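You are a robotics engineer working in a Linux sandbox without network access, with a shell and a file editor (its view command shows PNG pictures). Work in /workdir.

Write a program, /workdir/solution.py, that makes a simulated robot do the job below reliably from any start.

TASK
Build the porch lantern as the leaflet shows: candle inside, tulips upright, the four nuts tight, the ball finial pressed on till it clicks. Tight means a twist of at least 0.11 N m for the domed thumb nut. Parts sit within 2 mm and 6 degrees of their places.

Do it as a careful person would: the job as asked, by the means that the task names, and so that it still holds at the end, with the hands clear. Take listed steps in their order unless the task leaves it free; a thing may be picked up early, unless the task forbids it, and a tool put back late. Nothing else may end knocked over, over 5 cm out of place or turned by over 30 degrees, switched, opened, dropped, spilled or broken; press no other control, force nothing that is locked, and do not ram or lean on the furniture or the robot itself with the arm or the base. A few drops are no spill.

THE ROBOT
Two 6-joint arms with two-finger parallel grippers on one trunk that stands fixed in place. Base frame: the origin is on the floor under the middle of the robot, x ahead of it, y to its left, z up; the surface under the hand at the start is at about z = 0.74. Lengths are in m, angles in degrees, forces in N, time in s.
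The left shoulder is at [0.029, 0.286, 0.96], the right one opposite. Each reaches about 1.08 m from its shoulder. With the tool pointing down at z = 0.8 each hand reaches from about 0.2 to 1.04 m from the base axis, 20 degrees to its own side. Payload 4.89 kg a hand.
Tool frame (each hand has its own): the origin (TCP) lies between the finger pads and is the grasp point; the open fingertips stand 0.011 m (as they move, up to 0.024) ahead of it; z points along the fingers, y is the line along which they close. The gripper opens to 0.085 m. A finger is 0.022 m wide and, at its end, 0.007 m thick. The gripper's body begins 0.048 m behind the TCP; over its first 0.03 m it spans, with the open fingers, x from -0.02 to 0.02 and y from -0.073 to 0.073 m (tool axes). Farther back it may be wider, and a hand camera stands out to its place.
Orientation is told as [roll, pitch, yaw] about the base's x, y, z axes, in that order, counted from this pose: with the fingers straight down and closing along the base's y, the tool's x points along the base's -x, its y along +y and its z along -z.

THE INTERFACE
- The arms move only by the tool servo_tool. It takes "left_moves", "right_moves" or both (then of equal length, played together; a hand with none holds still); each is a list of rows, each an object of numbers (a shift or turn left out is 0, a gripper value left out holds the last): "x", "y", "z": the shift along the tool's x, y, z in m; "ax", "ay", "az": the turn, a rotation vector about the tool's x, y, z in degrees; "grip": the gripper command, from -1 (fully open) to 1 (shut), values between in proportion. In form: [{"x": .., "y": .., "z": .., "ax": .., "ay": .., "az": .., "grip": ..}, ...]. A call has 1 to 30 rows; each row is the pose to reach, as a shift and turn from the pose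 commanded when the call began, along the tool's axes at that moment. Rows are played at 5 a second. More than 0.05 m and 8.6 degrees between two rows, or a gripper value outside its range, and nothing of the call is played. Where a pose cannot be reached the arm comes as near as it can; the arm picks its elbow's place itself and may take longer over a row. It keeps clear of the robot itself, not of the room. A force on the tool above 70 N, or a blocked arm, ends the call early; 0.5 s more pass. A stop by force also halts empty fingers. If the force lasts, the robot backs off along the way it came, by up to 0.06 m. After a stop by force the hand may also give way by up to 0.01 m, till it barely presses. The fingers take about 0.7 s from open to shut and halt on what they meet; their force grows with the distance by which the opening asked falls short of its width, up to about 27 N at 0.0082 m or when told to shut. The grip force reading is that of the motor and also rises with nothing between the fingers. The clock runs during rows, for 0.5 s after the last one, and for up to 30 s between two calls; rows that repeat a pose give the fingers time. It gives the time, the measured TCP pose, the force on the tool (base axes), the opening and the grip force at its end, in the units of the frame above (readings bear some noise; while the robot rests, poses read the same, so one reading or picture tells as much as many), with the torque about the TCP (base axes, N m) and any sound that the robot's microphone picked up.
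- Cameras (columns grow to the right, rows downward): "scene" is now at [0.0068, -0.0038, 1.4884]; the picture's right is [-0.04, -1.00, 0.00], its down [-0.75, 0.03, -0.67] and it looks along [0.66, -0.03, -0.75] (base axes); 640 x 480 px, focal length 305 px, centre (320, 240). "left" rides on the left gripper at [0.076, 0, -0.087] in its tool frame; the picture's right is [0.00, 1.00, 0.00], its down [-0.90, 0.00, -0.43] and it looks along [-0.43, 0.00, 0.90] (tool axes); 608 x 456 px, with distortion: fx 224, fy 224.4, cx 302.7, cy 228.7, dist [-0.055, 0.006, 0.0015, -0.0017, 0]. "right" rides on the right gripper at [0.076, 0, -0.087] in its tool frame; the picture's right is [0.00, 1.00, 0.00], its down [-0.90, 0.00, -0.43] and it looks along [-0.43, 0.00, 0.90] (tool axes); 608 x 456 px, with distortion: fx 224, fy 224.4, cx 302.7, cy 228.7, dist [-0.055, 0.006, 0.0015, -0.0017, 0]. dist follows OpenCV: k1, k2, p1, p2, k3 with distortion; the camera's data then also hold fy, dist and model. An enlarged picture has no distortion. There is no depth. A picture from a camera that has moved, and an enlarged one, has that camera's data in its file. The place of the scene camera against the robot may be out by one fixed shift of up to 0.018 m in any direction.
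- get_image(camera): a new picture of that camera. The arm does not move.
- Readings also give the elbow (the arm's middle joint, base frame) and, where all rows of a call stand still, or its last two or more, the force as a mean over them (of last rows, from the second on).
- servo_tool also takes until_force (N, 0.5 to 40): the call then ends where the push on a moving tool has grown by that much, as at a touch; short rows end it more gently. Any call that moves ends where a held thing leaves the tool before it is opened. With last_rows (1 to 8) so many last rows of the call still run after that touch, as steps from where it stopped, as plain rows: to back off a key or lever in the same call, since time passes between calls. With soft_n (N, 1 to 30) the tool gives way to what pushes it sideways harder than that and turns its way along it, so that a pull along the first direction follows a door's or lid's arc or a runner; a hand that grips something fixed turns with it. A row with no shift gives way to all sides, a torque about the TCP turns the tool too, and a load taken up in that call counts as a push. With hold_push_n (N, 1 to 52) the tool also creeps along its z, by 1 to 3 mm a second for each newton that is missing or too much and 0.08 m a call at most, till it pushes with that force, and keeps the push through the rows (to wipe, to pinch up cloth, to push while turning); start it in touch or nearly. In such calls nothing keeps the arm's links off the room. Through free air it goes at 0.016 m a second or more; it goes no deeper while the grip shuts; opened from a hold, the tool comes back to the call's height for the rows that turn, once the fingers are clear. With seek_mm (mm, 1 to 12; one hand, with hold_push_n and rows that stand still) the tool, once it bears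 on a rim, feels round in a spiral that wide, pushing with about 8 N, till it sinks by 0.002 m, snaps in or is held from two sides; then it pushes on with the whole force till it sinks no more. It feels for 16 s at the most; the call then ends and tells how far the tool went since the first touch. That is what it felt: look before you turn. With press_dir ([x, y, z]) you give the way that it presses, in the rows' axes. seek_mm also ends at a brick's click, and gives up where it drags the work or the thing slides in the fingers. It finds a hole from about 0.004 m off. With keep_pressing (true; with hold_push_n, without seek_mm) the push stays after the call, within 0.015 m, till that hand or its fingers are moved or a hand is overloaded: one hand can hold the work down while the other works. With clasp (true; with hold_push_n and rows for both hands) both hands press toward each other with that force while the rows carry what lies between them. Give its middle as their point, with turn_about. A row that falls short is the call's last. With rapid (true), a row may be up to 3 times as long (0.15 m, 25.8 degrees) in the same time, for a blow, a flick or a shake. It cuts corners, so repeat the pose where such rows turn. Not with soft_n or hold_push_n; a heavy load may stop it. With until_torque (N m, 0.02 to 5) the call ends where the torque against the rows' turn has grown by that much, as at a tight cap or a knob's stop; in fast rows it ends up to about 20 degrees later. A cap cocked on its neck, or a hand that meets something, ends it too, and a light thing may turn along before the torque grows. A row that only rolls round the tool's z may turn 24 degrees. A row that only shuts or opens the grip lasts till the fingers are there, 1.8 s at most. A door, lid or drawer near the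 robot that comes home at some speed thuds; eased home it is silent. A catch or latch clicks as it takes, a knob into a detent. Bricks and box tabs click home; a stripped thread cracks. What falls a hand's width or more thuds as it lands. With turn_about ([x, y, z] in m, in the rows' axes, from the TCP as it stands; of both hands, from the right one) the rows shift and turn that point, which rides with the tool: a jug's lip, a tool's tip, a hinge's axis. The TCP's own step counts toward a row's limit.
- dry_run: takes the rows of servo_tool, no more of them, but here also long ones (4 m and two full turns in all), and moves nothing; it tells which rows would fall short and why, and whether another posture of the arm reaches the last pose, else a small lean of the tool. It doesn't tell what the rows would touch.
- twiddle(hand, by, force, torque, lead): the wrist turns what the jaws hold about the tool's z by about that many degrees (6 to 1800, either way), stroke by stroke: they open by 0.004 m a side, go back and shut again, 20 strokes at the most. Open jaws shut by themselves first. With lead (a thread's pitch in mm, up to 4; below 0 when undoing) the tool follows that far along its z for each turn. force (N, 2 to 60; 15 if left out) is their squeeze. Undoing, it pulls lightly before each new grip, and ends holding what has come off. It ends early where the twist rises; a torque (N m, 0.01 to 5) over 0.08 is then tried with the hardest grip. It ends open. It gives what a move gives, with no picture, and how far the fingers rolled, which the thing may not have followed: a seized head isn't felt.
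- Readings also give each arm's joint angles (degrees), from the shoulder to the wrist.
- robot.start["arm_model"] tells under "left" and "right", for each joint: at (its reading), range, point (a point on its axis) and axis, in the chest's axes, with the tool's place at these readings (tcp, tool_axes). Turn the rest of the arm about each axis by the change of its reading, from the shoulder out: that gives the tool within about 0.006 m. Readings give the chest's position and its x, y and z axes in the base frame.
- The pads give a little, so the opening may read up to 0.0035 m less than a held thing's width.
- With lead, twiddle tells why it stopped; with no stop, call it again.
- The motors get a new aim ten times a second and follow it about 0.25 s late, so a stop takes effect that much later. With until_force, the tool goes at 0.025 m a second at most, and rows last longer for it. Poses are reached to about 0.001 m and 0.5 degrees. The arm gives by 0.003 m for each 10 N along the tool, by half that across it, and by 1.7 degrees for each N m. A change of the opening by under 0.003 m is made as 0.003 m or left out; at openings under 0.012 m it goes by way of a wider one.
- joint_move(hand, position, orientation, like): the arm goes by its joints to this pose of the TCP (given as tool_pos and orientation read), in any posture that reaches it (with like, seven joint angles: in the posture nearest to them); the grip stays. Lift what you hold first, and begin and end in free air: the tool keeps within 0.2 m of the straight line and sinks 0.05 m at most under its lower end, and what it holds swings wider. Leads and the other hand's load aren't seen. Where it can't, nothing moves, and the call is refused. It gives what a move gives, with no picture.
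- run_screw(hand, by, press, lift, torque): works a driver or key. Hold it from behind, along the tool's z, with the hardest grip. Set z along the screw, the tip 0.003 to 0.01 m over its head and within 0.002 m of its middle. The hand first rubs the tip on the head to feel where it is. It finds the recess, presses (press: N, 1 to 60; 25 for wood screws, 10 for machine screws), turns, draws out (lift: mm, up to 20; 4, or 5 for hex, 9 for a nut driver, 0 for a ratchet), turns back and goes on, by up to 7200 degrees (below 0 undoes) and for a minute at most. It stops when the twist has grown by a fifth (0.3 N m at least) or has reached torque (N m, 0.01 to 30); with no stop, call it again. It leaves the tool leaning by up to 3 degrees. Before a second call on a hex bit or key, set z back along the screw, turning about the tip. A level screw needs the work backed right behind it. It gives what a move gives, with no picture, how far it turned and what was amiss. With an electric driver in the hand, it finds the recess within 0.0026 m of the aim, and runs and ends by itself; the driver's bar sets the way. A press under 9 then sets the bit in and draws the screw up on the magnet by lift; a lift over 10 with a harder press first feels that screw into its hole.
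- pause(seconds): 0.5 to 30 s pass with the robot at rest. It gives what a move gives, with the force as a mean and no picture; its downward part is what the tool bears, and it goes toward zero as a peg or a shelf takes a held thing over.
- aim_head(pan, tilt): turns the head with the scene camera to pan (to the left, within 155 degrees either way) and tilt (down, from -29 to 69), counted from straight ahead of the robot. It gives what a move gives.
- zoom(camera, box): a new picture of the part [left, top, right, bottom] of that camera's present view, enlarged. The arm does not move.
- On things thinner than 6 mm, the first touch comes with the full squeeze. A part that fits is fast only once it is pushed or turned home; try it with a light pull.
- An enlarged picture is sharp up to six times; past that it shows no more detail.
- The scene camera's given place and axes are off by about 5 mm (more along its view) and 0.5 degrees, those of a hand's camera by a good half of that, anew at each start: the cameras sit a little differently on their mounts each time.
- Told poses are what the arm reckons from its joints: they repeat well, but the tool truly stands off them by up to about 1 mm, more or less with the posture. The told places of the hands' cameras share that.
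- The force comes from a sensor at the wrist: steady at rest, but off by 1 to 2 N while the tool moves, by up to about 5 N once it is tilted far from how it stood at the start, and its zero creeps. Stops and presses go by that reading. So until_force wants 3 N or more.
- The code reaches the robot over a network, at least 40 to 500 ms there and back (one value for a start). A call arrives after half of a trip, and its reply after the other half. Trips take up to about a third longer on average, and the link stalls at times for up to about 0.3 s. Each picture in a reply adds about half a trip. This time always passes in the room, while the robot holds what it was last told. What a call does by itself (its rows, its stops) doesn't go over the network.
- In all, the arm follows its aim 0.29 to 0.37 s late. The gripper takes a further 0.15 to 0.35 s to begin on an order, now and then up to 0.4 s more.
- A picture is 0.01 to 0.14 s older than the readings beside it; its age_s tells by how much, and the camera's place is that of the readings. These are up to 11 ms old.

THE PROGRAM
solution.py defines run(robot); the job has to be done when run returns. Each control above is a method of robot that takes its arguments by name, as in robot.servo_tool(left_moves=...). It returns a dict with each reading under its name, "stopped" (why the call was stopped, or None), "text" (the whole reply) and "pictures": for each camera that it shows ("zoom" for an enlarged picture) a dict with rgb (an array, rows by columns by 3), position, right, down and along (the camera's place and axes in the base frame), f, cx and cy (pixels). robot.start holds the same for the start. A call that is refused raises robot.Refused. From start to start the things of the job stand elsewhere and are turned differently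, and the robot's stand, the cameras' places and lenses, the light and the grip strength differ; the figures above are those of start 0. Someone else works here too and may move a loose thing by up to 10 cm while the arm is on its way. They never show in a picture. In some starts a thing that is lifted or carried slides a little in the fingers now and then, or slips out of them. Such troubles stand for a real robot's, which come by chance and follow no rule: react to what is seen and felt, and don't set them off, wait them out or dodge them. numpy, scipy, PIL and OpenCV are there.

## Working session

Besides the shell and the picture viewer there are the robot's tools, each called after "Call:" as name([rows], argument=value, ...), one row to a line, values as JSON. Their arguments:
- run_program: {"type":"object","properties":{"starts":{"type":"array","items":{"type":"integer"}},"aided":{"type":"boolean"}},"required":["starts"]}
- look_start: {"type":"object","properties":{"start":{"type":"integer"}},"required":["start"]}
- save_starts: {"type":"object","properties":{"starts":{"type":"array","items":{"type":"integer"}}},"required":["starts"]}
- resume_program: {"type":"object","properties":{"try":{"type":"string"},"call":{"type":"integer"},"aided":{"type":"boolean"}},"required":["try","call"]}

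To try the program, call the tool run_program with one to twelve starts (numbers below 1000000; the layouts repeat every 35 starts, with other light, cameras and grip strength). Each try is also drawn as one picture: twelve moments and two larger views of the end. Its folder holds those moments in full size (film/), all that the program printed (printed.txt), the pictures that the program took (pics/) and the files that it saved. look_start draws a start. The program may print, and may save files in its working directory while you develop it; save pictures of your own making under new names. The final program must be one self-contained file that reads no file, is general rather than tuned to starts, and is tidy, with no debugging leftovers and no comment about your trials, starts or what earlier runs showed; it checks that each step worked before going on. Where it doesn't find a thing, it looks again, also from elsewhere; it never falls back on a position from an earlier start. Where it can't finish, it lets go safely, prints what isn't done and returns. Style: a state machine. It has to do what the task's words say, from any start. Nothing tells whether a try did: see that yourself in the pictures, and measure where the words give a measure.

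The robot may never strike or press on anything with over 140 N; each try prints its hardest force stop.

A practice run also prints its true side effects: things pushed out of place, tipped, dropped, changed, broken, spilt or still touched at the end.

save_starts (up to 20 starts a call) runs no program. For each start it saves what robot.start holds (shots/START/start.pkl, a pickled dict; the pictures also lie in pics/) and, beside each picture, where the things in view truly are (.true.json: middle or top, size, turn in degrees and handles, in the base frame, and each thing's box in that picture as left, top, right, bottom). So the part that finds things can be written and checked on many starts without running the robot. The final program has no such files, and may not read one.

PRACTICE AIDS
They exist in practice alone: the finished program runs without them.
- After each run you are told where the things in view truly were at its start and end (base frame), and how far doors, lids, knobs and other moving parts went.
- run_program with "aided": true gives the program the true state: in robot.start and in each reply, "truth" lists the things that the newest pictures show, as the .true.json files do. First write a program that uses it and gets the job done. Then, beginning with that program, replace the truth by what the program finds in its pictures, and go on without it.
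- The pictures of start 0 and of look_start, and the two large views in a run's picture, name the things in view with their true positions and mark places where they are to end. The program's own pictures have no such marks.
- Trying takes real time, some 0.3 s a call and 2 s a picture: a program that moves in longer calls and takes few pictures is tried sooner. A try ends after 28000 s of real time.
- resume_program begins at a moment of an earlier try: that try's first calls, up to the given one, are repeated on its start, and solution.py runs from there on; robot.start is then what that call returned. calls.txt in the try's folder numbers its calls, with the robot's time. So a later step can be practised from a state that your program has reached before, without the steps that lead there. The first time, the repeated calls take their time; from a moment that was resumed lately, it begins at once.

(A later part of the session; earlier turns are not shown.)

```bash
cd /workdir && cat src/c_vision.py src/d_arm.py
```

```text
# ---------------------------------------------------------------- pictures and model fitting

# For each colour: the range of red over blue, and of green over both less a share of the former.
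COLOURS = {"blue": ((-0.7, -0.13), (-0.05, 0.19)), "wood": ((0.24, 0.9), (-0.06, 0.085)),
           "walnut": ((0.15, 1.2), (-0.4, -0.045)), "brass": ((0.1, 3.0), (0.09, 0.7)),
           "green": ((-0.6, 0.1), (0.16, 0.7)), "wax": ((-0.03, 0.29), (0.0, 0.15)),
           "paper": ((-0.12, 0.24), (-0.05, 0.12))}


def told_pose(picture):
    axes = np.column_stack([picture[k] for k in ("right", "down", "along")])
    return pose(1000 * np.asarray(picture["position"]), Rotation.from_matrix(axes).as_matrix())


class View:
    """A picture without distortion, with its camera's pose and the bodies that block its sight."""

    def __init__(self, picture, correction=np.eye(4), offset=np.zeros(3), blockers=()):
        self.told = shifted(told_pose(picture), offset)
        self.T = self.told @ correction
        self.f, self.centre = picture["f"], np.array([picture["cx"], picture["cy"]]) - 0.5
        self.rgb = np.ascontiguousarray(picture["rgb"])
        self.size = np.array(self.rgb.shape[1::-1])
        self.blockers = list(blockers)
        self.cache = {}

    @property
    def eye(self):
        return self.T[:3, 3]

    def project(self, points):
        q = (np.asarray(points) - self.eye) @ self.T[:3, :3]
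        depth = np.maximum(q[..., 2], 1.0)
        return self.f * q[..., :2] / depth[..., None] + self.centre, depth

    def rays(self, pixels):
        xy = (np.asarray(pixels, float) - self.centre) / self.f
        return unit(np.concatenate([xy, np.ones_like(xy[..., :1])], axis=-1) @ self.T[:3, :3].T)

    def on_plane(self, pixels, z):
        rays = self.rays(pixels)
        return self.eye + rays * ((z - self.eye[2]) / rays[..., 2:])

    def inside(self, pixels, margin=3):
        return ((pixels >= margin) & (pixels < self.size - 1 - margin)).all(axis=-1)

    def tones(self, blur):
        """Log brightness and two log colour ratios, smoothed."""
        if blur not in self.cache:
            logs = np.log(cv2.GaussianBlur(self.rgb.astype(np.float32), (0, 0), blur) + 14)
            mix = np.array([[1 / 3, 1 / 3, 1 / 3], [1, 0, -1], [-0.7, 1.4, -0.7]], np.float32)
            self.cache[blur] = logs @ mix.T
        return self.cache[blur]

    def coloured(self, colour):
        """How much each pixel looks like the colour, from 0 to 1."""
        if colour not in self.cache:
            _, warm, green = cv2.split(self.tones(1.0))
            out = np.ones_like(warm)
            for value, (low, high), soft in zip((warm, green - 0.15 * warm), COLOURS[colour], (0.1, 0.04)):
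                out *= np.clip(0.5 + np.minimum(value - low, high - value) / soft, 0, 1)
            self.cache[colour] = out
        return self.cache[colour]

    def edginess(self, shade, spread):
        """For eight edge directions: how strong an edge lies within `spread` pixels."""
        key = (shade, spread)
        if key not in self.cache:
            tones = self.tones(1.0 if spread < 8 else 2.0) * np.float32([shade, 1, 1])
            gx, gy = (cv2.Sobel(tones, -1, *order) / 4 for order in ((1, 0), (0, 1)))
            whole = np.sum(gx * gx + gy * gy, axis=2) + 1e-9
            strength, layers = whole / (whole + (0.08 if spread < 8 else 0.05) ** 2), []
            disc = cv2.getStructuringElement(cv2.MORPH_ELLIPSE, (2 * spread - 1,) * 2)
            for a in np.arange(8) * np.pi / 8:
                share = np.sum((gx * np.float32(np.cos(a)) + gy * np.float32(np.sin(a))) ** 2, axis=2) / whole
                layers.append(cv2.blur(cv2.dilate(strength * share ** 4, disc), (spread | 1,) * 2))
            self.cache[key] = np.array(layers)
        return self.cache[key]

    def hidden(self, points, things):
        return hidden_from(self.eye, points, list(things) + self.blockers)


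def hidden_from(eye, points, things):
    """Which points lie behind the given (solids, pose, margin)."""
    out = np.zeros(len(points), bool)
    middle = points.mean(axis=0)
    spread = np.linalg.norm(points - middle, axis=1).max()
    for solids, T, grow in things:
        back = inverse(T)
        local, own_eye, centre = apply(back, points), apply(back, eye), apply(back, middle)
        for solid in solids:
            if solid.hides(centre[None], own_eye, spread + grow + 1)[0]:
                out |= solid.hides(local, own_eye, grow)
    return out


def sample(image, pixels):
    flat = pixels.reshape(len(pixels), -1, 2).astype(np.float32)
    out = cv2.remap(image, flat, None, cv2.INTER_LINEAR, borderMode=cv2.BORDER_REPLICATE)
    return out.reshape(pixels.shape[:-1] + image.shape[2:])


def outline(view, shape, T, others=()):
    """The visible edge samples of a part: points in its frame, pixels and edge normals."""
    local, tangents = shape.samples(apply(inverse(T), view.eye))
    points = apply(T, local)
    pixels, depth = view.project(points)
    along = view.project(points + 0.5 * tangents @ T[:3, :3].T)[0] - pixels
    keep = view.inside(pixels) & (depth > 20) & (np.linalg.norm(along, axis=1) * depth / view.f > 0.12)
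    if keep.any():
        keep[keep] = ~view.hidden(points[keep], [(shape.solids, T, -0.15), *others])
    along = unit(along[keep])
    return local[keep], pixels[keep], np.c_[-along[:, 1], along[:, 0]]


@dataclass
class Edges:
    """For each sample of a model: the nearest steps in the picture across its edge."""
    view: View
    local: np.ndarray
    normals: np.ndarray
    places: np.ndarray
    strengths: np.ndarray
    scale: float

    def misses(self, T):
        return self.places - np.sum(self.view.project(apply(T, self.local))[0] * self.normals, axis=1)[:, None]

    def pull(self, T, width):
        """Miss (px) and weight of each sample, its candidate steps weighed by their nearness."""
        misses = self.misses(T)
        likely = self.strengths * np.exp(-0.5 * (misses / width) ** 2)
        total = likely.sum(axis=1)
        return (likely * misses).sum(axis=1) / (total + 1e-9), total / (total + 0.15)

    def slopes(self, T, pivot):
        """How each miss changes as the part shifts (mm) and turns (degrees) about the pivot."""
        points = apply(T, self.local)
        pixels, depth = self.view.project(points)
        lean = np.sum((pixels - self.view.centre) * self.normals, axis=1)
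        push = (np.c_[self.view.f * self.normals, -lean] / depth[:, None]) @ self.view.T[:3, :3].T
        return np.c_[push, np.radians(np.cross(points - pivot, push))]

    def support(self, T):
        width = max(1.3, 0.35 * self.scale)
        return (self.strengths * np.exp(-0.5 * (self.misses(T) / width) ** 2)).max(axis=1)


def find_edges(view, shape, T, reach, others=()):
    local, pixels, normals = outline(view, shape, T, others)
    if len(local) < 6:
        return None
    scale = view.f / float(np.median(view.project(apply(T, local))[1]))
    span = max(5.0, reach * scale)
    stride = max(1.0, span / 24)
    steps = np.arange(-np.ceil(span / stride) - 1, np.ceil(span / stride) + 2) * stride
    along = np.c_[normals[:, 1], -normals[:, 0]]
    tones = view.tones(1.0 if stride < 1.6 else 2.0)
    lanes = [pixels[:, None] + steps[None, :, None] * normals[:, None] + side * along[:, None]
             for side in (-2.0, 0.0, 2.0)]
    profile = np.mean([sample(tones, lane) for lane in lanes], axis=0) * [shape.shade, 1, 1]
    slope = np.linalg.norm(profile[:, 2:] - profile[:, :-2], axis=2)
    before, peak, after = slope[:, :-2], slope[:, 1:-1], slope[:, 2:]
    offset = 0.5 * (before - after) / np.minimum(before - 2 * peak + after, -1e-6)
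    strength = np.where((peak > before) & (peak >= after), peak ** 2 / (peak ** 2 + 0.06 ** 2), 0)
    strength *= np.sqrt(peak / (peak.max(axis=1, keepdims=True) + 1e-6))
    best = np.argsort(-strength, axis=1)[:, :5]
    places = np.take_along_axis(steps[2:-2] + stride * np.clip(offset, -1, 1), best, axis=1)
    places += np.sum(pixels * normals, axis=1)[:, None]
    return Edges(view, local, normals, places, np.take_along_axis(strength, best, axis=1), scale)


def nudged(T, step, pivot):
    R = turn(step[3:])
    return pose(pivot + R @ (T[:3, 3] - pivot) + step[:3], R @ T[:3, :3])


@dataclass
class Fit:
    T: np.ndarray
    score: float = 0.0
    count: int = 0
    colour: float = 0.0

    @property
    def merit(self):
        return self.score * min(1.0, self.colour / 0.6) * min(1.0, self.count / 25)


def colour_share(views, shape, T, others=()):
    """How much of what can be seen of the part has its colour."""
    points, shares = apply(T, shape.filling), []
    for view in views:
        pixels = view.project(points)[0]
        seen = view.inside(pixels) & ~view.hidden(points, others)
        if seen.any():
            shares.append(sample(view.coloured(shape.colour), pixels[seen][:, None])[:, 0])
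    return float(np.concatenate(shares).mean()) if shares else 0.0


def fit(views, shape, guess, slack, reach, others=(), pivot=None, axes=np.eye(3)):
    """Moves a part's model from a guessed pose onto the edges in the pictures.

    slack: how far the guess may be off along (mm) and about (degrees) the given axes.
    reach: how far (mm) to look for edges at first. pivot: the point of the part that slack is about.
    """
    T, edges = guess.copy(), []
    pivot = shape.middle if pivot is None else pivot
    frame = np.kron(np.eye(2), axes)
    stiffness = frame @ np.diag(1 / np.asarray(slack, float) ** 2) @ frame.T
    reaches = [reach]
    while reaches[-1] > 1.0:
        reaches.append(reaches[-1] * 0.5)
    for reach in reaches:
        edges = [e for e in (find_edges(v, shape, T, reach * 1.5, others) for v in views) if e]
        if not edges:
            return Fit(guess)
        for share in (0.7, 0.6, 0.5, 0.4, 0.35):
            centre = apply(T, pivot)
            off = np.r_[centre - apply(guess, pivot), rotvec(T[:3, :3] @ guess[:3, :3].T)]
            A, b = stiffness.copy(), -stiffness @ off
            if not shape.spin:
                A[3:, 3:] += 1e4 * np.outer(T[:3, 2], T[:3, 2])
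            for e in edges:
                width = max(1.0, share * reach * e.scale)
                miss, weight = e.pull(T, width)
                J = e.slopes(T, centre)
                weight = weight / max(1.5, 0.5 * e.scale, width) ** 2
                A += J.T @ (J * weight[:, None])
                b += J.T @ (weight * miss)
            T = nudged(T, np.linalg.solve(A, b), centre)
    support = np.concatenate([e.support(T) for e in edges])
    return Fit(T, float(support.mean()), len(support), colour_share(views, shape, T, others))


def look_up(view, image, places, points, layers=None):
    """Sum of an image's values at the points put at each place, and how many fell in the picture."""
    axes = view.T[:3, :3].astype(np.float32)
    q = ((places - view.eye).astype(np.float32) @ axes)[:, None] + points.astype(np.float32) @ axes
    zoom = view.f / np.maximum(q[..., 2], 1)
    u, v = ((q[..., k] * zoom + np.float32(view.centre[k] + 0.5)).astype(np.int32) for k in (0, 1))
    seen = (u >= 0) & (u < view.size[0]) & (v >= 0) & (v < view.size[1])
    u, v = u * seen, v * seen
    return ((image[v, u] if layers is None else image[layers, v, u]) * seen).sum(axis=1), seen.sum(axis=1)


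def edge_layers(along):
    return np.round(np.arctan2(along[:, 0], -along[:, 1]) * 8 / np.pi).astype(int) % 8


def spread_for(view, step, depth):
    return int(np.clip(round(0.7 * step * view.f / depth), 2, 14))


def likeness(views, shape, T, step, others):
    """How well the pictures bear out all visible edges of a part that is within a step of its place."""
    values = []
    for view in views:
        local, pixels, normals = outline(view, shape, T, others)
        if len(local):
            layers = view.edginess(shape.shade, spread_for(view, step, norm(view.eye - T[:3, 3])))
            u, v = np.round(pixels).astype(int).T
            values.append(layers[edge_layers(np.c_[normals[:, 1], -normals[:, 0]]), v, u])
    values = np.concatenate(values) if values else np.zeros(0)
    return float(values.sum() / max(len(values), 25))


def scan(views, shape, stances, places, step, keep, others=()):
    """Tries a part in each stance at each place, and returns the likeliest poses, well apart."""
    found = []
    for stance in stances:
        filling = apply(stance, shape.filling[:12])
        total, count = np.sum([look_up(v, v.coloured(shape.colour), places, filling) for v in views], axis=0)
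        colour = total / np.maximum(count, 8)
        spots, colour = places[colour > 0.35], np.minimum(1, colour[colour > 0.35] / 0.7)
        if not len(spots):
            continue
        eye = apply(inverse(stance), (1, 1, 5000))
        points, tangents = shape.samples(eye)
        tangents = tangents @ stance[:3, :3].T
        seen = ~np.any([solid.hides(points, eye, -0.15) for solid in shape.solids], axis=0)
        seen &= np.abs(tangents[:, 2]) < 0.95
        pick = np.flatnonzero(seen)[np.linspace(0, seen.sum() - 1, min(seen.sum(), 48)).astype(int)]
        points, tangents = apply(stance, points[pick]), tangents[pick]
        total, count = np.zeros(len(spots)), np.zeros(len(spots))
        for view in views:
            middle = spots.mean(axis=0) if len(places) < 2000 else view.on_plane(view.size / 2, spots[0, 2])
            pixels, depth = view.project(points + middle)
            layers = edge_layers(view.project(points + middle + tangents)[0] - pixels)
            edges = view.edginess(shape.shade, spread_for(view, step, np.median(depth)))
            part, number = look_up(view, edges, spots, points, layers)
            total, count = total + part, count + number
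        score = total / np.maximum(count, 0.8 * len(points)) * colour
        for _ in range(3 * keep):
            best = int(np.argmax(score))
            if score[best] < 0.15:
                break
            found.append((score[best], colour[best], shifted(stance, spots[best])))
            score[np.linalg.norm(spots - spots[best], axis=1) < 3 * step] = 0
    found = sorted(found, key=lambda item: -item[0])[:12 * keep]
    poses = []
    for _, _, T in sorted(found, key=lambda item: -item[1] * likeness(views, shape, item[2], step, others)):
        near = [P for P in poses if norm(apply(P, shape.middle) - apply(T, shape.middle)) < 3 * step]
        if len(near) < 3 and all(gap(P, T)[1] > 35 for P in near):
            poses.append(T)
            if len(poses) == keep:
                break
    return poses


def calibrate(views, shape, guess, correction):
    """Finds a camera's mounting error together with a level part's pose from several views of it."""
    T = guess.copy()
    stiffness = np.diag(1 / np.array([30, 30, 30, 0.1, 0.1, 30, 3, 3, 3, 0.4, 0.4, 0.4]) ** 2)
    sightings = []
    for view in views:
        view.T = view.told @ correction
        first = fit([view], shape, guess, (6, 6, 4, 0.5, 0.5, 3), 8)
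< truncated lines 320-324 >
...cale)), own) for e, own in sightings]
    goals = [np.sum(e.view.project(apply(own, e.local))[0] * e.normals, axis=1) + miss
             for e, (miss, _), own in marks]
    for _ in range(5):
        off = np.r_[np.zeros(3), rotvec(swing(Z, T[:3, 2])), correction[:3, 3], rotvec(correction[:3, :3])]
        A, b = stiffness.copy(), -stiffness @ off
        for (e, (_, weight), _), goal in zip(marks, goals):
            e.view.T = e.view.told @ correction
            miss = goal - np.sum(e.view.project(apply(T, e.local))[0] * e.normals, axis=1)
            own = -e.slopes(T, e.view.eye)
            J = np.c_[e.slopes(T, T[:3, 3]), own[:, :3] @ e.view.T[:3, :3], own[:, 3:] @ e.view.T[:3, :3]]
            A += J.T @ (J * weight[:, None]) / 4
            b += J.T @ (weight * miss) / 4
        step = np.linalg.solve(A, b)
        T = nudged(T, step[:6], T[:3, 3])
        correction = correction @ pose(step[6:9], turn(step[9:]))
    for view in views:
        view.T = view.told @ correction
    return correction, T

# ---------------------------------------------------------------- the arms

class Trouble(Exception):
    """A step did not work out; the state machine recovers and tries again."""


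DOWN = np.diag([-1.0, 1.0, -1.0])
WIDE = 85.0


def upright(yaw):
    """Tool axes with the fingers straight down."""
    return turn(Z, yaw) @ DOWN


def fingertip(opening):
    """How far the fingertips stand ahead of the TCP."""
    return float(np.sqrt(57.5 ** 2 - (opening / 2 - 5.5) ** 2)) - 33.0


def prism(half_width, outline):
    return Solid([(x, y, z) for x in (-half_width, half_width) for y, z in outline])


HAND = [Solid(np.r_[rectangle(20, 18, -48), rectangle(21, 38, -70), circle(42, -88, count=8), circle(41, -160, count=8)]),
        box((-58, -30), (-19, 19), (-126, -81)), box((30, 75), (-8, 8), (-129, -100)),
        box((60, 102), (-16, 16), (-124, -79))]
WRIST = [Solid(np.r_[circle(42, -160, count=8), circle(42, -300, count=8)])]


@lru_cache(maxsize=None)
def fingers(opening):
    """The bodies of both fingers in the tool's frame, at an opening in whole mm."""
    y, tip = opening / 2, fingertip(opening)
    ky, kz = np.interp(opening, (0, 45, 85), (57, 63, 63)), np.interp(opening, (0, 45, 85), (-67, -79, -90))
    pieces = [(11, [(y, tip), (y + 7.5, tip), (y + 7.5, tip - 38), (y, tip - 38)]),
              (8, [(y + 7, tip - 5), (y + 14.5, tip - 8), (y + 14.5, tip - 38), (y + 7, tip - 38)]),
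              (14, [(y + 1, tip - 40), (y + 14, tip - 37), (y + 32, tip - 45), (y + 33, tip - 56), (y + 1, tip - 50)]),
              (20, [(y + 1, tip - 44), (y + 14, tip - 42), (20, -85), (6, -80)]),
              (14, [(y + 19, tip - 51), (y + 33, tip - 49), (ky + 7, kz + 3), (ky, kz - 8), (ky - 8, kz - 3)])]
    return [prism(half, [(side * a, b) for a, b in points]) for half, points in pieces for side in (-1, 1)]


@lru_cache(maxsize=None)
def tube(radius, start, end):
    return [Solid(np.r_[circle(radius, start, count=8), circle(radius, end, count=8)])]


class Chain:
    """An arm's joints, and the way to reach a pose in the posture that it starts in."""

    def __init__(self, start, side):
        model, used = start["arm_model"][side], [0, 1, 3, 4, 5, 6]
        chest = pose(1000 * np.array(start["chest position"]), np.array(start["chest axes"]).T)
        self.at, self.ranges = np.array(model["at"])[used], np.array(model["range"])[used]
        self.points = apply(chest, 1000 * np.array(model["point"])[used])
        self.axes = unit(np.array(model["axis"])[used] @ chest[:3, :3].T)
        self.tool = chest @ pose(1000 * np.array(model["tcp"]), np.array(model["tool_axes"]).T)
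        self.length = (self.tool[:3, 3] - self.points[4]) @ self.tool[:3, 2]
        self.roll_sense = np.sign(self.axes[5] @ self.tool[:3, 2])

    def solve(self, T):
        """Joint angles and the bodies from elbow to wrist for a tool pose; None out of reach."""
        (foot, shoulder, elbow, wrist, _, _), (up, n, _, _, bend, _) = self.points, self.axes
        home = self.tool[:3, 3] - self.length * self.tool[:3, 2]
        goal = T[:3, 3] - self.length * T[:3, 2]
        aside, radius = (home - foot) @ n, norm(cross(goal - foot, up))
        if radius < abs(aside) + 50:
            return None
        slant = np.degrees(np.arccos(aside / radius)) * np.sign(signed_angle(n, home - foot, up))
        pan = wrap(signed_angle(n, goal - foot, up) - slant)
        panned = turn(up, pan)
        goal, R = foot + panned.T @ (goal - foot), panned.T @ T[:3, :3]
        new_bend = unit(cross(n, R[:, 2])) * np.sign(cross(n, self.tool[:3, 2]) @ bend)
        knuckle = goal - ((home - wrist) @ bend) * new_bend
        upper, fore, span = (v - (v @ n) * n for v in (elbow - shoulder, wrist - elbow, knuckle - shoulder))
        cosine = (span @ span - upper @ upper - fore @ fore) / (2 * norm(upper) * norm(fore))
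        if abs(cosine) > 0.97:
            return None
        was = signed_angle(upper, fore, n)
        flex = np.degrees(np.arccos(cosine)) * np.sign(was) - was
        lift = signed_angle(upper + turn(n, flex) @ fore, span, n)
        pitch = signed_angle(bend, new_bend, n)
        carried = turn(n, pitch) @ self.tool[:3, :3]
        sway = signed_angle(carried[:, 2], R[:, 2], new_bend)
        roll = signed_angle(turn(new_bend, sway) @ carried[:, 0], R[:, 0], R[:, 2]) * self.roll_sense
        senses = [1, 1, np.sign(self.axes[2] @ n), np.sign(self.axes[3] @ n), 1, 1]
        angles = self.at + np.array([pan, lift, flex, pitch - lift - flex, sway, roll]) * senses
        angles[5] = wrap(angles[5])
        elbow = shoulder + turn(n, lift) @ upper + ((wrist - shoulder) @ n) * n
        wrist = knuckle + ((wrist - knuckle) @ n) * n
        inner = shoulder + turn(n, lift) @ upper
        links = []
        for a, b, radius, beyond in ((wrist, elbow, 48, 45), (knuckle, goal, 44, 62), (wrist, knuckle, 44, 62),
                                     (elbow, inner, 64, 52)):
            place = pose(foot + panned @ (a - foot), panned @ swing(Z, b - a))
            links.append((tube(radius, -beyond, round(norm(b - a))), place))
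        return angles, links

    def allows(self, angles, margin=8.0):
        return bool(np.all((angles > self.ranges[:, 0] + margin) & (angles < self.ranges[:, 1] - margin))
                    and 22 < angles[4] < 158)


class Arm:
    def __init__(self, robot, readings, side):
        self.robot, self.readings, self.side = robot, readings, side
        self.sign = 1 if side == "left" else -1
        self.chain = Chain(robot.start, side)
        self.lens = {k: v for k, v in robot.start["pictures"][side].items() if k != "rgb"}
        self.lens["size"] = robot.start["pictures"][side]["rgb"].shape[1::-1]
        self.offset = np.zeros(3)       # brings this arm's reckoning in line with the other's
        self.mount = inverse(self.T) @ told_pose(self.lens)
        self.correction, self.calibrated = np.eye(4), False
        self.home = None        # where it waits while the other arm works
        self.held = None        # a Thing, with its pose in the tool's frame

    def read(self, name):
        return np.asarray(self.readings[f"{self.side}_{name}"], float)

    @property
    def T(self):
        axes = Rotation.from_euler("xyz", self.read("orientation"), degrees=True).as_matrix() @ DOWN
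        return pose(1000 * self.read("tool_pos") + self.offset, axes)

    @property
    def opening(self):
        return 1000 * float(self.read("opening"))

    @property
    def force(self):
        return self.read("ft_force")

    @property
    def roll(self):
        return float(self.read("joint angles")[-1])

    def call(self, name, **arguments):
        try:
            reply = getattr(self.robot, name)(**arguments)
        except self.robot.Refused as refusal:
            raise Trouble(f"{name} was refused: {refusal}")
        self.readings.update(reply)
        return reply

    def play(self, poses, opening=None, **options):
        """Runs through tool poses, one per row. Returns why it stopped early, or None."""
        poses = list(poses)
        while poses:
            back, rows = inverse(self.T), []
            while poses and len(rows) < 30:
                step = back @ poses[0]
                twist = rotvec(step[:3, :3])
                if rows and norm(twist) > 150:
                    break
                poses.pop(0)
                rows.append(dict(zip(("x", "y", "z", "ax", "ay", "az"), map(float, np.r_[step[:3, 3] / 1000, twist]))))
                if opening is not None:
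                    rows[-1]["grip"] = float(np.clip(1 - 2 * opening / WIDE, -1, 1))
            reply = self.call("servo_tool", **{f"{self.side}_moves": rows}, **options)
            if reply["stopped"]:
                return reply["stopped"]
        return None

    def line(self, goal, step=30.0, start=None):
        start = self.T if start is None else start
        distance, angle = gap(start, goal)
        count = max(1, int(np.ceil(max(distance / step, angle / 7.0))))
        return [blend(start, goal, (k + 1) / count) for k in range(count)]

    def go(self, goal, step=30.0, **options):
        """A straight move."""
        return self.play(self.line(goal, step) + [goal], **options)

    def settle(self, goal):
        """A straight move that is repeated until the readings agree with the goal."""
        for _ in range(3):
            distance, angle = gap(self.T, goal)
            if distance < 0.2 and angle < 0.12:
                return
            if self.go(goal, 15.0):
                raise Trouble("the hand met something")

    def set_opening(self, opening):
        if abs(self.opening - opening) > 1.5 or self.held:
            self.play([self.T] * 3, opening)

    def shut_on(self, width):
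        """Shuts the fingers: slowly up to a part's width, then with full force."""
        for opening in (width + 3, 0):
            self.play([self.T] * 3, opening)

    def parts(self, T):
        """All of the arm's bodies at a tool pose."""
        solved = self.chain.solve(T)
        return self.hand(T, self.opening) + (solved[1] if solved else [])

    def links(self, T):
        """The bodies from elbow to wrist at a tool pose; None if the joints can't take it."""
        solved = self.chain.solve(T)
        return solved[1] if solved and self.chain.allows(solved[0]) else None

    def hand(self, T, opening, load=None):
        return [(fingers(round(opening)) + HAND + WRIST, T)] + ([(load.shape.solids, T @ load.T)] if load else [])

    def fits(self, poses, obstacles, margin):
        """Whether the arm, with what it holds, keeps a margin to the obstacles at all the tool poses."""
        for T in poses:
            links = self.links(T)
            if links is None or Bodies(self.hand(T, self.opening, self.held) + links).clearance(obstacles, margin, margin) < margin:
                return False
        return True

    def crossing(self, start, goal):
        """Poses along a straight line, with the last joint turning the way that its range allows."""
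        ends = [self.chain.solve(T) for T in (start, goal)]
        if any(end is None for end in ends):
            return None
        first, last = (end[0][5] for end in ends)
        lean, spin = angle_between(start[:3, 2], goal[:3, 2]), abs(last - first) + abs(ends[1][0][0] - ends[0][0][0])
        count = int(np.ceil(max(gap(start, goal)[0] / 42, np.hypot(lean, spin) / 7.2, 1)))
        tip, poses = rotvec(swing(start[:3, 2], goal[:3, 2])), []
        for share in np.arange(1, count + 1) / count:
            T = pose(start[:3, 3] + share * (goal[:3, 3] - start[:3, 3]), turn(tip, share) @ start[:3, :3])
            solved = self.chain.solve(T)
            if solved is None:
                return None
            lack = (first + share * (last - first) - solved[0][5]) * self.chain.roll_sense
            poses.append(T @ pose(axes=turn(Z, lack)))
        return poses[:-1] + [goal]

    def route(self, goal, obstacles):
        """The lowest way up, across and down to a pose that keeps clear of the obstacles."""
        start = self.T
        for height in max(start[2, 3], goal[2, 3]) + np.array([0, 25, 50, 80, 110, 150, 200, 260]):
            up, over = shifted(start, (height - start[2, 3]) * Z), shifted(goal, (height - goal[2, 3]) * Z)
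            across = self.crossing(up, over)
            if across is None:
                continue
            halves = [blend(a, b, 0.5) for a, b in zip([up] + across, across)]
            distance, angle = gap(up, over)
            if self.fits([over, up] + across + halves, obstacles, min(14.0, 1.0 + 0.5 * distance + angle)):
                rise = self.line(up, 35, start) + [up] if height > start[2, 3] + 1 else []
                fall = [over] + self.line(goal, 25, over) if height > goal[2, 3] + 1 else []
                if self.fits(fall, obstacles, 0.5):
                    return rise + across + fall + [goal]
        raise Trouble("no clear way for the arm")

    def travel(self, goal, obstacles):
        stop = self.play(self.route(goal, obstacles))
        if stop:
            raise Trouble(f"the arm stopped on its way: {stop}")
        distance, angle = gap(self.T, goal)
        if distance > 60 or angle > 25:
            raise Trouble("the arm fell short")
        if distance > 2 or angle > 1.5:
            self.go(goal)
            if gap(self.T, goal)[0] > 4:
                raise Trouble("the arm fell short")

    def leaning(self, point, axes, angle):
        """The axes tipped so that the wrist comes nearer to the shoulder, for a longer reach."""
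        return turn(unit(cross(Z, self.chain.points[0] - point)), angle) @ axes

    def vantage(self, point, distance, axes):
        """The tool pose with the given axes that has a point in the middle of the picture."""
        return pose(point - axes @ apply(self.mount, distance * Z), axes)

    def look(self, points):
        """An enlarged picture that takes in the given points."""
        picture = zoom_on(self, self.side, self.lens, self.T @ self.mount, points)
        blockers = [(fingers(round(self.opening)) + HAND[:1], self.T, 1.5)]
        return View(picture, self.correction, self.offset, blockers)


def zoom_on(arm, camera, lens, T, points):
    q = apply(inverse(T), np.reshape(points, (-1, 3)))
    xy = np.clip(q[:, :2] / np.maximum(q[:, 2:], 10), -1.6, 1.6)
    k1, k2 = lens.get("dist", (0, 0))[:2]
    r2 = np.sum(xy ** 2, axis=1, keepdims=True)
    pixels = lens["f"] * xy * (1 + k1 * r2 + k2 * r2 ** 2) + (lens["cx"], lens["cy"])
    size = np.array(lens["size"], float)
    low, high = np.clip(pixels.min(axis=0), 0, size), np.clip(pixels.max(axis=0), 0, size)
    half = size * np.clip(np.max((high - low) / size), 1 / 6, 1) / 2
    middle = np.clip((low + high) / 2, half, size - half)
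    edges = [int(round(v)) for v in (*(middle - half), *(middle + half))]
    return arm.call("zoom", camera=camera, box=edges)["pictures"]["zoom"]
```

```bash
cd /workdir && cat src/e_bench.py src/f_station.py
```

```text
# ---------------------------------------------------------------- what stands where

TABLE_GUESS = 741.0
KIT = {FRAME: 1, PANEL: 4, POST: 4, ROOF: 1, CANDLE: 1, HOLDER: 1, FINIAL: 1, NUT: 4}
SMALL = (NUT, FINIAL)
STANDS = {PANEL: PANEL_RACK, FRAME: FRAME_RESTS}
SURE, PLAUSIBLE = 0.55, 0.42     # merits of a fit

# Seen from the mat: the table, the walls on the left and behind, and the cabinet on the left wall.
ROOM = [box((-230, 600), (-900, 720), (-60, -MAT_THICKNESS)), box((-1200, 600), (715, 900), (-60, 1200)),
        box((570, 700), (-1200, 900), (-60, 1200)), box((-860, -435), (562, 720), (240, 560))]
UNSEEN = box((-220, 220), (-450, 450), (0, ROD_TOP + 10))


@dataclass(eq=False)
class Thing:
    shape: Shape
    T: np.ndarray

    @property
    def middle(self):
        return apply(self.T, self.shape.middle)

    @property
    def tilt(self):
        return angle_between(self.T[:3, 2], Z)

    @property
    def bottom(self):
        return float(apply(self.T, self.shape.corners)[:, 2].min())

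    @property
    def top(self):
        return float(apply(self.T, self.shape.corners)[:, 2].max())


def resting(shape, tilt, heading, spin=0.0, lift=0.0):
    """The part tipped by `tilt` toward `heading`, with its middle over the origin and its bottom at `lift`."""
    axes = turn(Z, heading) @ turn(Y, tilt) @ turn(Z, spin)
    T = pose(-axes @ shape.middle, axes)
    return shifted(T, (lift - Thing(shape, T).bottom) * Z)


LYING = {FINIAL: 83.5, ROOF: 131.0}


def stances(shape, fallen):
    """The ways in which a part may rest: as laid out, or after a fall."""
    lying = LYING.get(shape, 90.0)
    if shape in SMALL:
        return [resting(shape, lying, h) for h in range(0, 360, 20)] + [resting(shape, 0, 0)]
    if not fallen or shape.name == "base":
        period, step = min(shape.spin, 180 if shape is PANEL else 90), 15 if shape is POST else 5
        lifts = (0, 12) if shape is FRAME else (0,)
        return [resting(shape, 0, h, lift=lift) for h in range(0, max(period, 1), step) for lift in lifts]
    if shape is FRAME:
        return [resting(shape, 10, h, spin) for h in range(0, 360, 45) for spin in range(0, 90, 6)]
    step, spin = (15, 0) if shape in (HOLDER, CANDLE, ROOF) else (5, 90 if shape is PANEL else 0)
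    out = [resting(shape, lying, h, spin) for h in range(0, 180 if shape in (POST, PANEL) else 360, step)]
    return out + ([resting(shape, 180, 0)] if shape is HOLDER else [])


def grid(xs, ys, step):
    return np.mgrid[xs[0]:xs[1] + 1:step, ys[0]:ys[1] + 1:step, 0:1].reshape(3, -1).T.astype(float)


def look_alikes(shape, T):
    """Other poses that a rough search can't tell from this one."""
    about = lambda R, centre: pose(centre - R @ centre, R)
    thing = Thing(shape, T)
    if shape is POST:
        turns = [T @ level(0, 0, 0, a) for a in (90, 180, 270)]
        flips = [P @ about(turn(X, 180), shape.middle) for P in [T] + turns] if thing.tilt > 45 else []
        return turns + flips
    if shape in (HOLDER, CANDLE, ROOF) and thing.tilt < 40:
        return [about(turn(Z, h) @ turn(Y, 17) @ turn(Z, -h) @ swing(T[:3, 2], Z), thing.middle) @ T
                for h in range(0, 360, 90)]
    if shape is NUT or (shape is HOLDER and thing.tilt > 40):
        return [T @ about(turn(X, 180), shape.middle)]
    return []


def best_of(fits):
    return max(fits, key=lambda f: f.merit, default=Fit(None))


def step_for(shape):
    """How finely a search has to comb the bench for a part."""
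    return 3 if shape in SMALL or shape in (POST, PANEL) else 5


def unspun(shape, T):
    """A round part's pose with its y axis level."""
    if shape.spin or abs(T[2, 2]) > 0.9999:
        return T
    across = unit(np.cross(Z, T[:3, 2]))
    return pose(T[:3, 3], np.column_stack([np.cross(across, T[:3, 2]), across, T[:3, 2]]))


class Bench:
    def __init__(self):
        self.mat = None
        self.leaflet = None
        self.fixtures = []
        self.base = None
        self.fitted = []        # Things with their poses in the base's frame
        self.loose = []
        self.surveyed = False

    def on_mat(self, points, margin=0.0):
        return (np.abs(apply(inverse(self.mat), points)[..., :2]) < np.array(MAT_HALF) - margin).all(axis=-1)

    def floor(self, points):
        return self.mat[2, 3] - MAT_THICKNESS * ~self.on_mat(points)

    def on_floor(self, points):
        return np.c_[points[:, :2], self.floor(points)]

    def everywhere(self, step, beyond=80):
        x, y = np.array(MAT_HALF) + beyond
        return self.on_floor(apply(self.mat, grid((-x, x), (-y, y), step)))

    def around(self, point, radius, step):
        return self.on_floor(point + grid((-radius, radius), (-radius, radius), step))

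    def lantern(self):
        """The base with all that is on it, as one shape."""
        shape = Shape("base", "wood", 90)
        shape.add(BASE, np.eye(4))
        shape.filling = BASE.filling
        for thing in self.fitted:
            shape.add(thing.shape, thing.T)
        return shape

    def lantern_parts(self):
        if self.base is None:
            return []
        return [(BASE.solids, self.base)] + [(t.shape.solids, self.base @ t.T) for t in self.fitted]

    def surroundings(self, without=None):
        """Everything off the lantern, but for the bench's top."""
        leaflet = [] if self.leaflet is None else [(LEAFLET.solids, self.leaflet)]
        return self.fixtures + leaflet + [(t.shape.solids, t.T) for t in self.loose if t is not without]

    def things(self, without=None):
        return self.surroundings(without) + self.lantern_parts()

    def room(self):
        """The mat, the table and the walls; before the survey also all the space that the kit may take."""
        return [(MAT.solids + ROOM + ([] if self.surveyed else [UNSEEN]), self.mat)]

    def screens(self, without=None):
        return [(solids, T, 0.5) for solids, T in self.things(without)]

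    def skyline(self):
        """The height that nothing of the kit reaches over."""
        return max([self.base[2, 3] + ROD_TOP] + [Thing(t.shape, self.base @ t.T).top for t in self.fitted])

    def free_spots(self, thing):
        """Spots on the mat with room round them, the handiest first."""
        spots = self.everywhere(15, -30 - thing.shape.radius / 2)
        room = np.full(len(spots), 200.0)
        for solids, T in self.things(thing):
            for solid, height in itertools.product(solids, (5, 40)):
                room = np.minimum(room, solid.distance(apply(inverse(T), spots + height * Z)))
        worth = np.minimum(room - thing.shape.radius, 55) - 0.03 * np.linalg.norm(spots - thing.middle, axis=1)
        out = []
        while len(out) < 8 and worth.max() > 0:
            out.append(spots[np.argmax(worth)])
            worth[np.linalg.norm(spots - out[-1], axis=1) < 50] = -1
        return out

    def missing(self, shape):
        return KIT[shape] - sum(t.shape is shape for t in self.loose + self.fitted)

    def is_free(self, shape, T, without=None):
        others = [(solids, P) for solids, P in self.things(without) if solids not in STANDS.values()]
        return not others or Bodies([(shape.solids, T)]).clearance(Bodies(others), 0) > -3.5

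    def is_resting(self, shape, T, fallen):
        thing = Thing(shape, T)
        if shape in SMALL and not (thing.tilt < 12 or abs(thing.tilt - 90) < 30 or fallen):
            return False
        height = thing.bottom - self.floor(thing.middle)
        return -4 - MAT_THICKNESS * (thing.tilt > 5) < height < (16 if shape is FRAME or fallen else 11)

    def settled(self, shape, T):
        """The nearest pose in which the part rests squarely on the bench; None on the mat's edge."""
        thing = Thing(shape, T)
        tilt = min((0.0, LYING.get(shape, 90.0), 180.0), key=lambda t: abs(t - thing.tilt))
        heading = np.degrees(np.arctan2(T[1, 2], T[0, 2]))
        axes = swing(T[:3, 2], turn(Z, heading) @ turn(Y, tilt) @ Z) @ T[:3, :3]
        if shape.spin and 0 < tilt < 180:
            axes = axes @ turn(Z, wrap(signed_angle(axes[:, 1], np.cross(Z, axes[:, 2]), axes[:, 2]), 90))
        rested = Thing(shape, pose(thing.middle - axes @ shape.middle, axes))
        corners = apply(rested.T, shape.corners)
        feet = corners[corners[:, 2] < rested.bottom + 1.5]
        if self.on_mat(thing.middle, 0.3 * shape.radius) or not self.on_mat(feet, -3).any():
            lift = 12.0 if shape is FRAME and thing.bottom - self.floor(thing.middle) > 6 else 0.0
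            return shifted(rested.T, (self.floor(thing.middle) + lift - rested.bottom) * Z)
        return None

    def refine(self, views, shape, T, others, reach=3.0, doubt=True):
        """The best fit near a rough pose; resting squarely is likelier than leaning on something."""
        def attempt(guess, reach):
            free = fit(views, shape, guess, (6, 6, 4, 3, 3, 6) if shape.radius > 55 else (6, 6, 5, 9, 9, 12), reach, others)
            rests = [self.settled(shape, P) for P in (guess, free.T)]
            flat = best_of(fit(views, shape, P, (6, 6, 0.15, 0.1, 0.1, 10), reach, others) for P in rests if P is not None)
            return flat if flat.T is not None and flat.merit > free.merit - 0.08 else free

        best = attempt(T, reach)
        if doubt and best.merit > 0.25:
            best = best_of([best] + [attempt(P, 1.0 if shape is POST else 3.0) for P in look_alikes(shape, best.T)])
        best.T = unspun(shape, best.T)
        return best

    def sightings(self, views, shape, places, step, wanted, fallen, without=None):
        """Fits of a shape that could be real parts and aren't known yet, the best first."""
        screens = self.screens(without)
        for solids, T in self.things(without):
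            for solid in solids:
                places = places[solid.distance(apply(inverse(T), places + 8 * Z)) > -1] if solids not in STANDS.values() else places
        rough = scan(views, shape, stances(shape, fallen), places, step, 3 * wanted + 4, screens)
        fits = [fit(views, shape, T, (6, 6, 3, 1, 1, 8), step + 1.0, screens) for T in rough]
        fits = [f for f in sorted(fits, key=lambda f: -f.merit) if f.merit > 0.2 and self.is_free(shape, f.T, without)]
        good = []
        for first in fits:
            near = [f for f in good if norm(apply(f.T, shape.middle) - apply(first.T, shape.middle)) < 9]
            if len(good) < 2 * wanted + 2 and len(near) < 2 and all(gap(f.T, first.T)[1] > 20 for f in near):
                good.append(self.refine(views, shape, first.T, screens))
        good = [f for f in good if f.merit > PLAUSIBLE and self.is_resting(shape, f.T, fallen)]
        return sorted(good, key=lambda f: -f.merit)

    def search(self, views, shape, places, step, wanted=1, fallen=False):
        """Adds up to `wanted` parts of a shape that the views show."""
        found = []
        for best in self.sightings(views, shape, places, step, wanted, fallen) if wanted else []:
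            if len(found) < wanted and self.is_free(shape, best.T) and not self.is_other_kind(views, shape, best):
                found.append(self.add(shape, best.T))
                log(f"found a {shape.name} at {found[-1].middle.round(1)}, tilt {found[-1].tilt:.0f}, merit {best.merit:.2f}")
        return found

    def add(self, shape, T):
        thing = Thing(shape, T)
        self.loose.append(thing)
        if not self.surveyed and shape in STANDS:
            self.fixtures.append((STANDS[shape], T))
        return thing

    def is_other_kind(self, views, shape, best):
        """Nuts and the finial are alike from afar."""
        other = {NUT: FINIAL, FINIAL: NUT}.get(shape)
        if other is None or not self.missing(other):
            return False
        rivals = self.sightings(views, other, self.around(apply(best.T, shape.middle), 10, 2), 2, 1, False)
        return best_of(rivals).merit > best.merit + 0.03

    def search_base(self, views, places, step):
        shape = self.lantern()
        rough = scan(views, shape, stances(shape, False), places, step, 6)
        best = best_of(fit(views, shape, T, (8, 8, 6, 0.1, 0.1, 5), step + 2.0) for T in rough)
        return best.T if best.merit > PLAUSIBLE else None

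    def find_leaflet(self, views):
        turned = [level(70, 0, 0, yaw_of(self.mat) + yaw) for yaw in range(-24, 25, 4)]
        places = apply(self.mat, grid((80, 320), (-250, 250), 12) - MAT_THICKNESS * Z)
        best = best_of(fit(views, LEAFLET, T, (30, 30, 8, 0.5, 0.5, 8), 20)
                       for T in scan(views, LEAFLET, turned, places, 12, 3))
        self.leaflet = best.T if best.score > 0.25 else None

    def refine_mat(self, views):
        """Corrects the head camera's rough idea of the mat, and of the leaflet with it."""
        turned = [level(0, 0, 0, yaw_of(self.mat) + yaw) for yaw in range(-4, 5, 2)]
        rough = scan(views, MAT, turned, self.mat[:3, 3] + grid((-70, 70), (-70, 70), 7), 7, 3)
        best = best_of(fit(views, MAT, T, (20, 20, 0.1, 0.01, 0.01, 3), 10) for T in rough + [self.mat])
        if best.merit < 0.25:
            raise Trouble("the mat's edges are not in sight")
        if self.leaflet is not None:
            self.leaflet = best.T @ inverse(self.mat) @ self.leaflet
        self.mat = best.T

# ---------------------------------------------------------------- looking round

def around(thing, margin):
    """Points that frame a part with a margin."""
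    corners = apply(thing.T, thing.shape.corners)
    return corners + margin * unit(corners - thing.middle)


class Station:
    """Both arms at the bench: they keep out of each other's way and keep track of what is there."""

    def __init__(self, robot):
        self.readings = dict(robot.start)
        self.arms = [Arm(robot, self.readings, side) for side in ("left", "right")]
        self.bench = Bench()
        self.first_picture = robot.start["pictures"]["scene"]

    def other(self, arm):
        return self.arms[1 - self.arms.index(arm)]

    def obstacles(self, arm, without=None):
        return Bodies(self.bench.things(without) + self.bench.room() + self.other(arm).parts(self.other(arm).T))

    def travel(self, arm, goal):
        arm.travel(goal, self.obstacles(arm))

    def try_travel(self, arm, goal, margin=14.0):
        """Goes to a pose if there is a clear way to it."""
        obstacles = self.obstacles(arm)
        if not arm.fits([goal], obstacles, margin):
            return False
        try:
            arm.route(goal, obstacles)
        except Trouble:
            return False
        arm.travel(goal, obstacles)
        return True

    def park(self, arm):
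        """Puts a hand high at its own end of the mat."""
        if arm.home is None:
            room, (_, middle, top) = Bodies(self.bench.room()), self.bench.mat[:3, 3]
            places = itertools.product((450, 400, 350, 300), (480, 560, 640), (330, 380))
            poses = (pose((x, middle + arm.sign * aside, top + height), upright(0)) for aside, x, height in places)
            arm.home = next((T for T in poses if arm.fits([T], room, 40.0)), arm.T)
        if gap(arm.T, arm.home)[0] > 10:
            self.travel(arm, arm.home)

    def employ(self, arm):
        self.park(self.other(arm))
        return arm

    def nearer_first(self, point):
        return sorted(self.arms, key=lambda arm: -arm.sign * point[1])

    def find_mat(self):
        """Roughly finds the mat and the leaflet with the head's camera."""
        picture, bench, head = self.first_picture, self.bench, self.arms[0]
        for pan, tilt in ((0, 50), (-15, 45), (15, 45), (0, 35), (0, 62), (0, 48)):
            view = View(picture)
            rough = scan([view], MAT, [level(0, 0, 0, yaw) for yaw in range(-15, 16, 3)],
                         grid((250, 900), (-300, 300), 12) + (TABLE_GUESS + MAT_THICKNESS) * Z, 12, 3)
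            best = best_of(fit([view], MAT, T, (30, 30, 0.1, 0.01, 0.01, 5), 20) for T in rough)
            if best.merit > 0.25:
                bench.mat = best.T
                bench.find_leaflet([view])
                return
            head.call("aim_head", pan=pan, tilt=tilt)
            picture = head.call("get_image", camera="scene")["pictures"]["scene"]
        raise Trouble("the mat is not in sight")

    def overhead(self, arm, spot, half=(205, 150), height=290.0, yaws=(0, 40, -40, 90, -90)):
        """A picture of a patch of the bench from above; None if the hand can't get there."""
        for lean, yaw in itertools.product((0, 15, 30), yaws):
            axes = arm.leaning(spot, upright(yaw_of(self.bench.mat) + yaw), lean)
            if self.try_travel(arm, pose(spot - axes @ (0.15 * height, 0, height), axes)):
                return arm.look(spot + rectangle(*half, 0) @ self.bench.mat[:3, :3].T)
        return None

    def find_base(self, arm):
        bench = self.bench
        for offset in ((0, 0), (-40, 90), (-40, -90), (-40, 220), (-40, -220)):
            view = self.overhead(arm, apply(bench.mat, (*offset, 0)), (230, 200), 330.0)
            if view:
                places = bench.around(apply(bench.mat, (*offset, 0)), 200, 6)
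                found = bench.search_base([view], places, 6)
                if found is not None:
                    bench.base = found
                    return view
        raise Trouble("the base is not in sight")

    def calibrate_camera(self, arm):
        """Measures how the camera sits on the hand, by looking at the base from all round."""
        bench, known = self.bench, self.bench.base if self.other(arm).calibrated else None
        views = [self.find_base(self.employ(arm))]
        plate = apply(bench.base, (0, 0, 50))
        for yaw, tilt in ((0, 0), (-70, 25), (-140, 0), (-70, -20), (0, 25), (70, -20), (140, 0), (70, 25)):
            for share, lean, distance in itertools.product((1, 0), (0, 15, 30), (205, 250)):
                axes = arm.leaning(plate, upright(arm.sign * yaw) @ turn(Y, tilt * share), lean)
                if self.try_travel(arm, pose(plate - distance * axes[:, 2], axes)):
                    views.append(arm.look(apply(bench.base, BASE.corners * (1.25, 1.25, 1.05))))
                    break
        correction, base = calibrate(views, BASE, bench.base, arm.correction)
        if correction is None:
            raise Trouble(f"the {arm.side} camera could not be calibrated")
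        arm.correction, arm.calibrated = correction, True
        if known is not None and gap(known, base)[0] < 5:
            arm.offset = known[:3, 3] - base[:3, 3]
        bench.base = level(*(base[:3, 3] + arm.offset), yaw_of(base))
        bench.mat[2, 3] = bench.base[2, 3]

    def survey(self):
        """Finds the whole kit."""
        bench, views = self.bench, []
        for arm in self.arms:
            if not arm.calibrated:
                self.calibrate_camera(arm)
            for x, y in ((35, 95), (-25, 280)):
                views.append(self.overhead(self.employ(arm), apply(bench.mat, (x, arm.sign * y, 0)), (235, 150)))
        views = [view for view in views if view]
        bench.refine_mat(views)
        for shape in KIT:
            places = bench.everywhere(step_for(shape), -15 if shape in (FRAME, PANEL, POST) else 80)
            bench.search(views, shape, places, step_for(shape), bench.missing(shape))
        bench.surveyed = True
        return views

    def peer(self, arm, thing, unlike):
        """A close picture of a part, as free of cover as can be and from another side than the yaw `unlike`."""
        points, screens, options = apply(thing.T, thing.shape.filling), self.bench.screens(thing), []
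        for yaw, lean in itertools.product(range(-150, 151, 30), (0, 20)):
            axes = arm.leaning(thing.middle, upright(yaw_of(self.bench.mat) + yaw), lean)
            distance = (self.bench.skyline() + 45 - thing.middle[2]) / -axes[2, 2]
            goal = pose(thing.middle - axes @ (-5, 0, distance), axes)
            eye = apply(goal @ arm.mount, np.zeros(3))
            worth = -6 * hidden_from(eye, points, screens).mean() + min(abs(wrap(yaw - unlike)), 80) / 80
            options.append((worth - lean / 30 - abs(wrap(yaw - unlike)) / 400 - abs(yaw) / 400, goal))
        for _, goal in sorted(options, key=lambda option: -option[0]):
            if self.try_travel(arm, goal):
                return arm.look(around(thing, 25))
        raise Trouble(f"no view of the {thing.shape.name}")

    def measure(self, views, thing):
        best = self.bench.refine(views, thing.shape, thing.T, self.bench.screens(thing))
        note("measure", thing.shape.name, desc(best.T), best.score, best.colour, best.count)
        keep(views, [(thing.shape, best.T)], self.bench.screens(thing))
        if best.merit < PLAUSIBLE:
            raise Trouble(f"the {thing.shape.name} is not where it was")
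        thing.T = best.T

    def measure_held(self, arm, views=None):
        """Finds how the part sits between the fingers."""
        held = Thing(arm.held.shape, arm.T @ arm.held.T)
        views = views or [arm.look(around(held, 8))]
        best = fit(views, held.shape, held.T, (2, 1, 2, 0.6, 3, 1), 3.0, self.bench.screens(),
                   apply(inverse(arm.held.T), np.zeros(3)), arm.T[:3, :3])
        note("held", desc(inverse(arm.T) @ best.T @ inverse(arm.held.T)), best.score, best.colour, best.count)
        keep(views, [(held.shape, best.T)], self.bench.screens())
        if best.merit < 0.3:
            raise Trouble(f"the {held.shape.name} is not in the hand as it was")
        arm.held.T = inverse(arm.T) @ best.T

    def measure_both(self, arm, mouth):
        """Finds the held part and the lantern in the same pictures."""
        bench, held = self.bench, Thing(arm.held.shape, arm.T @ arm.held.T)
        lantern = bench.lantern()
        views = [arm.look(np.r_[around(held, 6), mouth[:3, 3] + circle(20, 0)]), arm.look(around(Thing(lantern, bench.base), 10))]
        self.measure_held(arm, views[:1])
        screens = [(held.shape.solids, arm.T @ arm.held.T, 1.0)] + [(s, T, 0.5) for s, T in bench.surroundings()]
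        best = fit(views, lantern, bench.base, (3, 3, 0.7, 0.08, 0.08, 2), 3.0, screens)
        note("lantern", desc(inverse(bench.base) @ best.T), best.score, best.colour, best.count)
        keep(views, [(lantern, best.T)], screens)
        if best.score < 0.3:
            raise Trouble("the lantern is not where it was")
        bench.base = level(*best.T[:3, 3], yaw_of(best.T))
        bench.base[:2, 3] += (apply(best.T, apply(inverse(bench.base), mouth[:3, 3])) - mouth[:3, 3])[:2]
```

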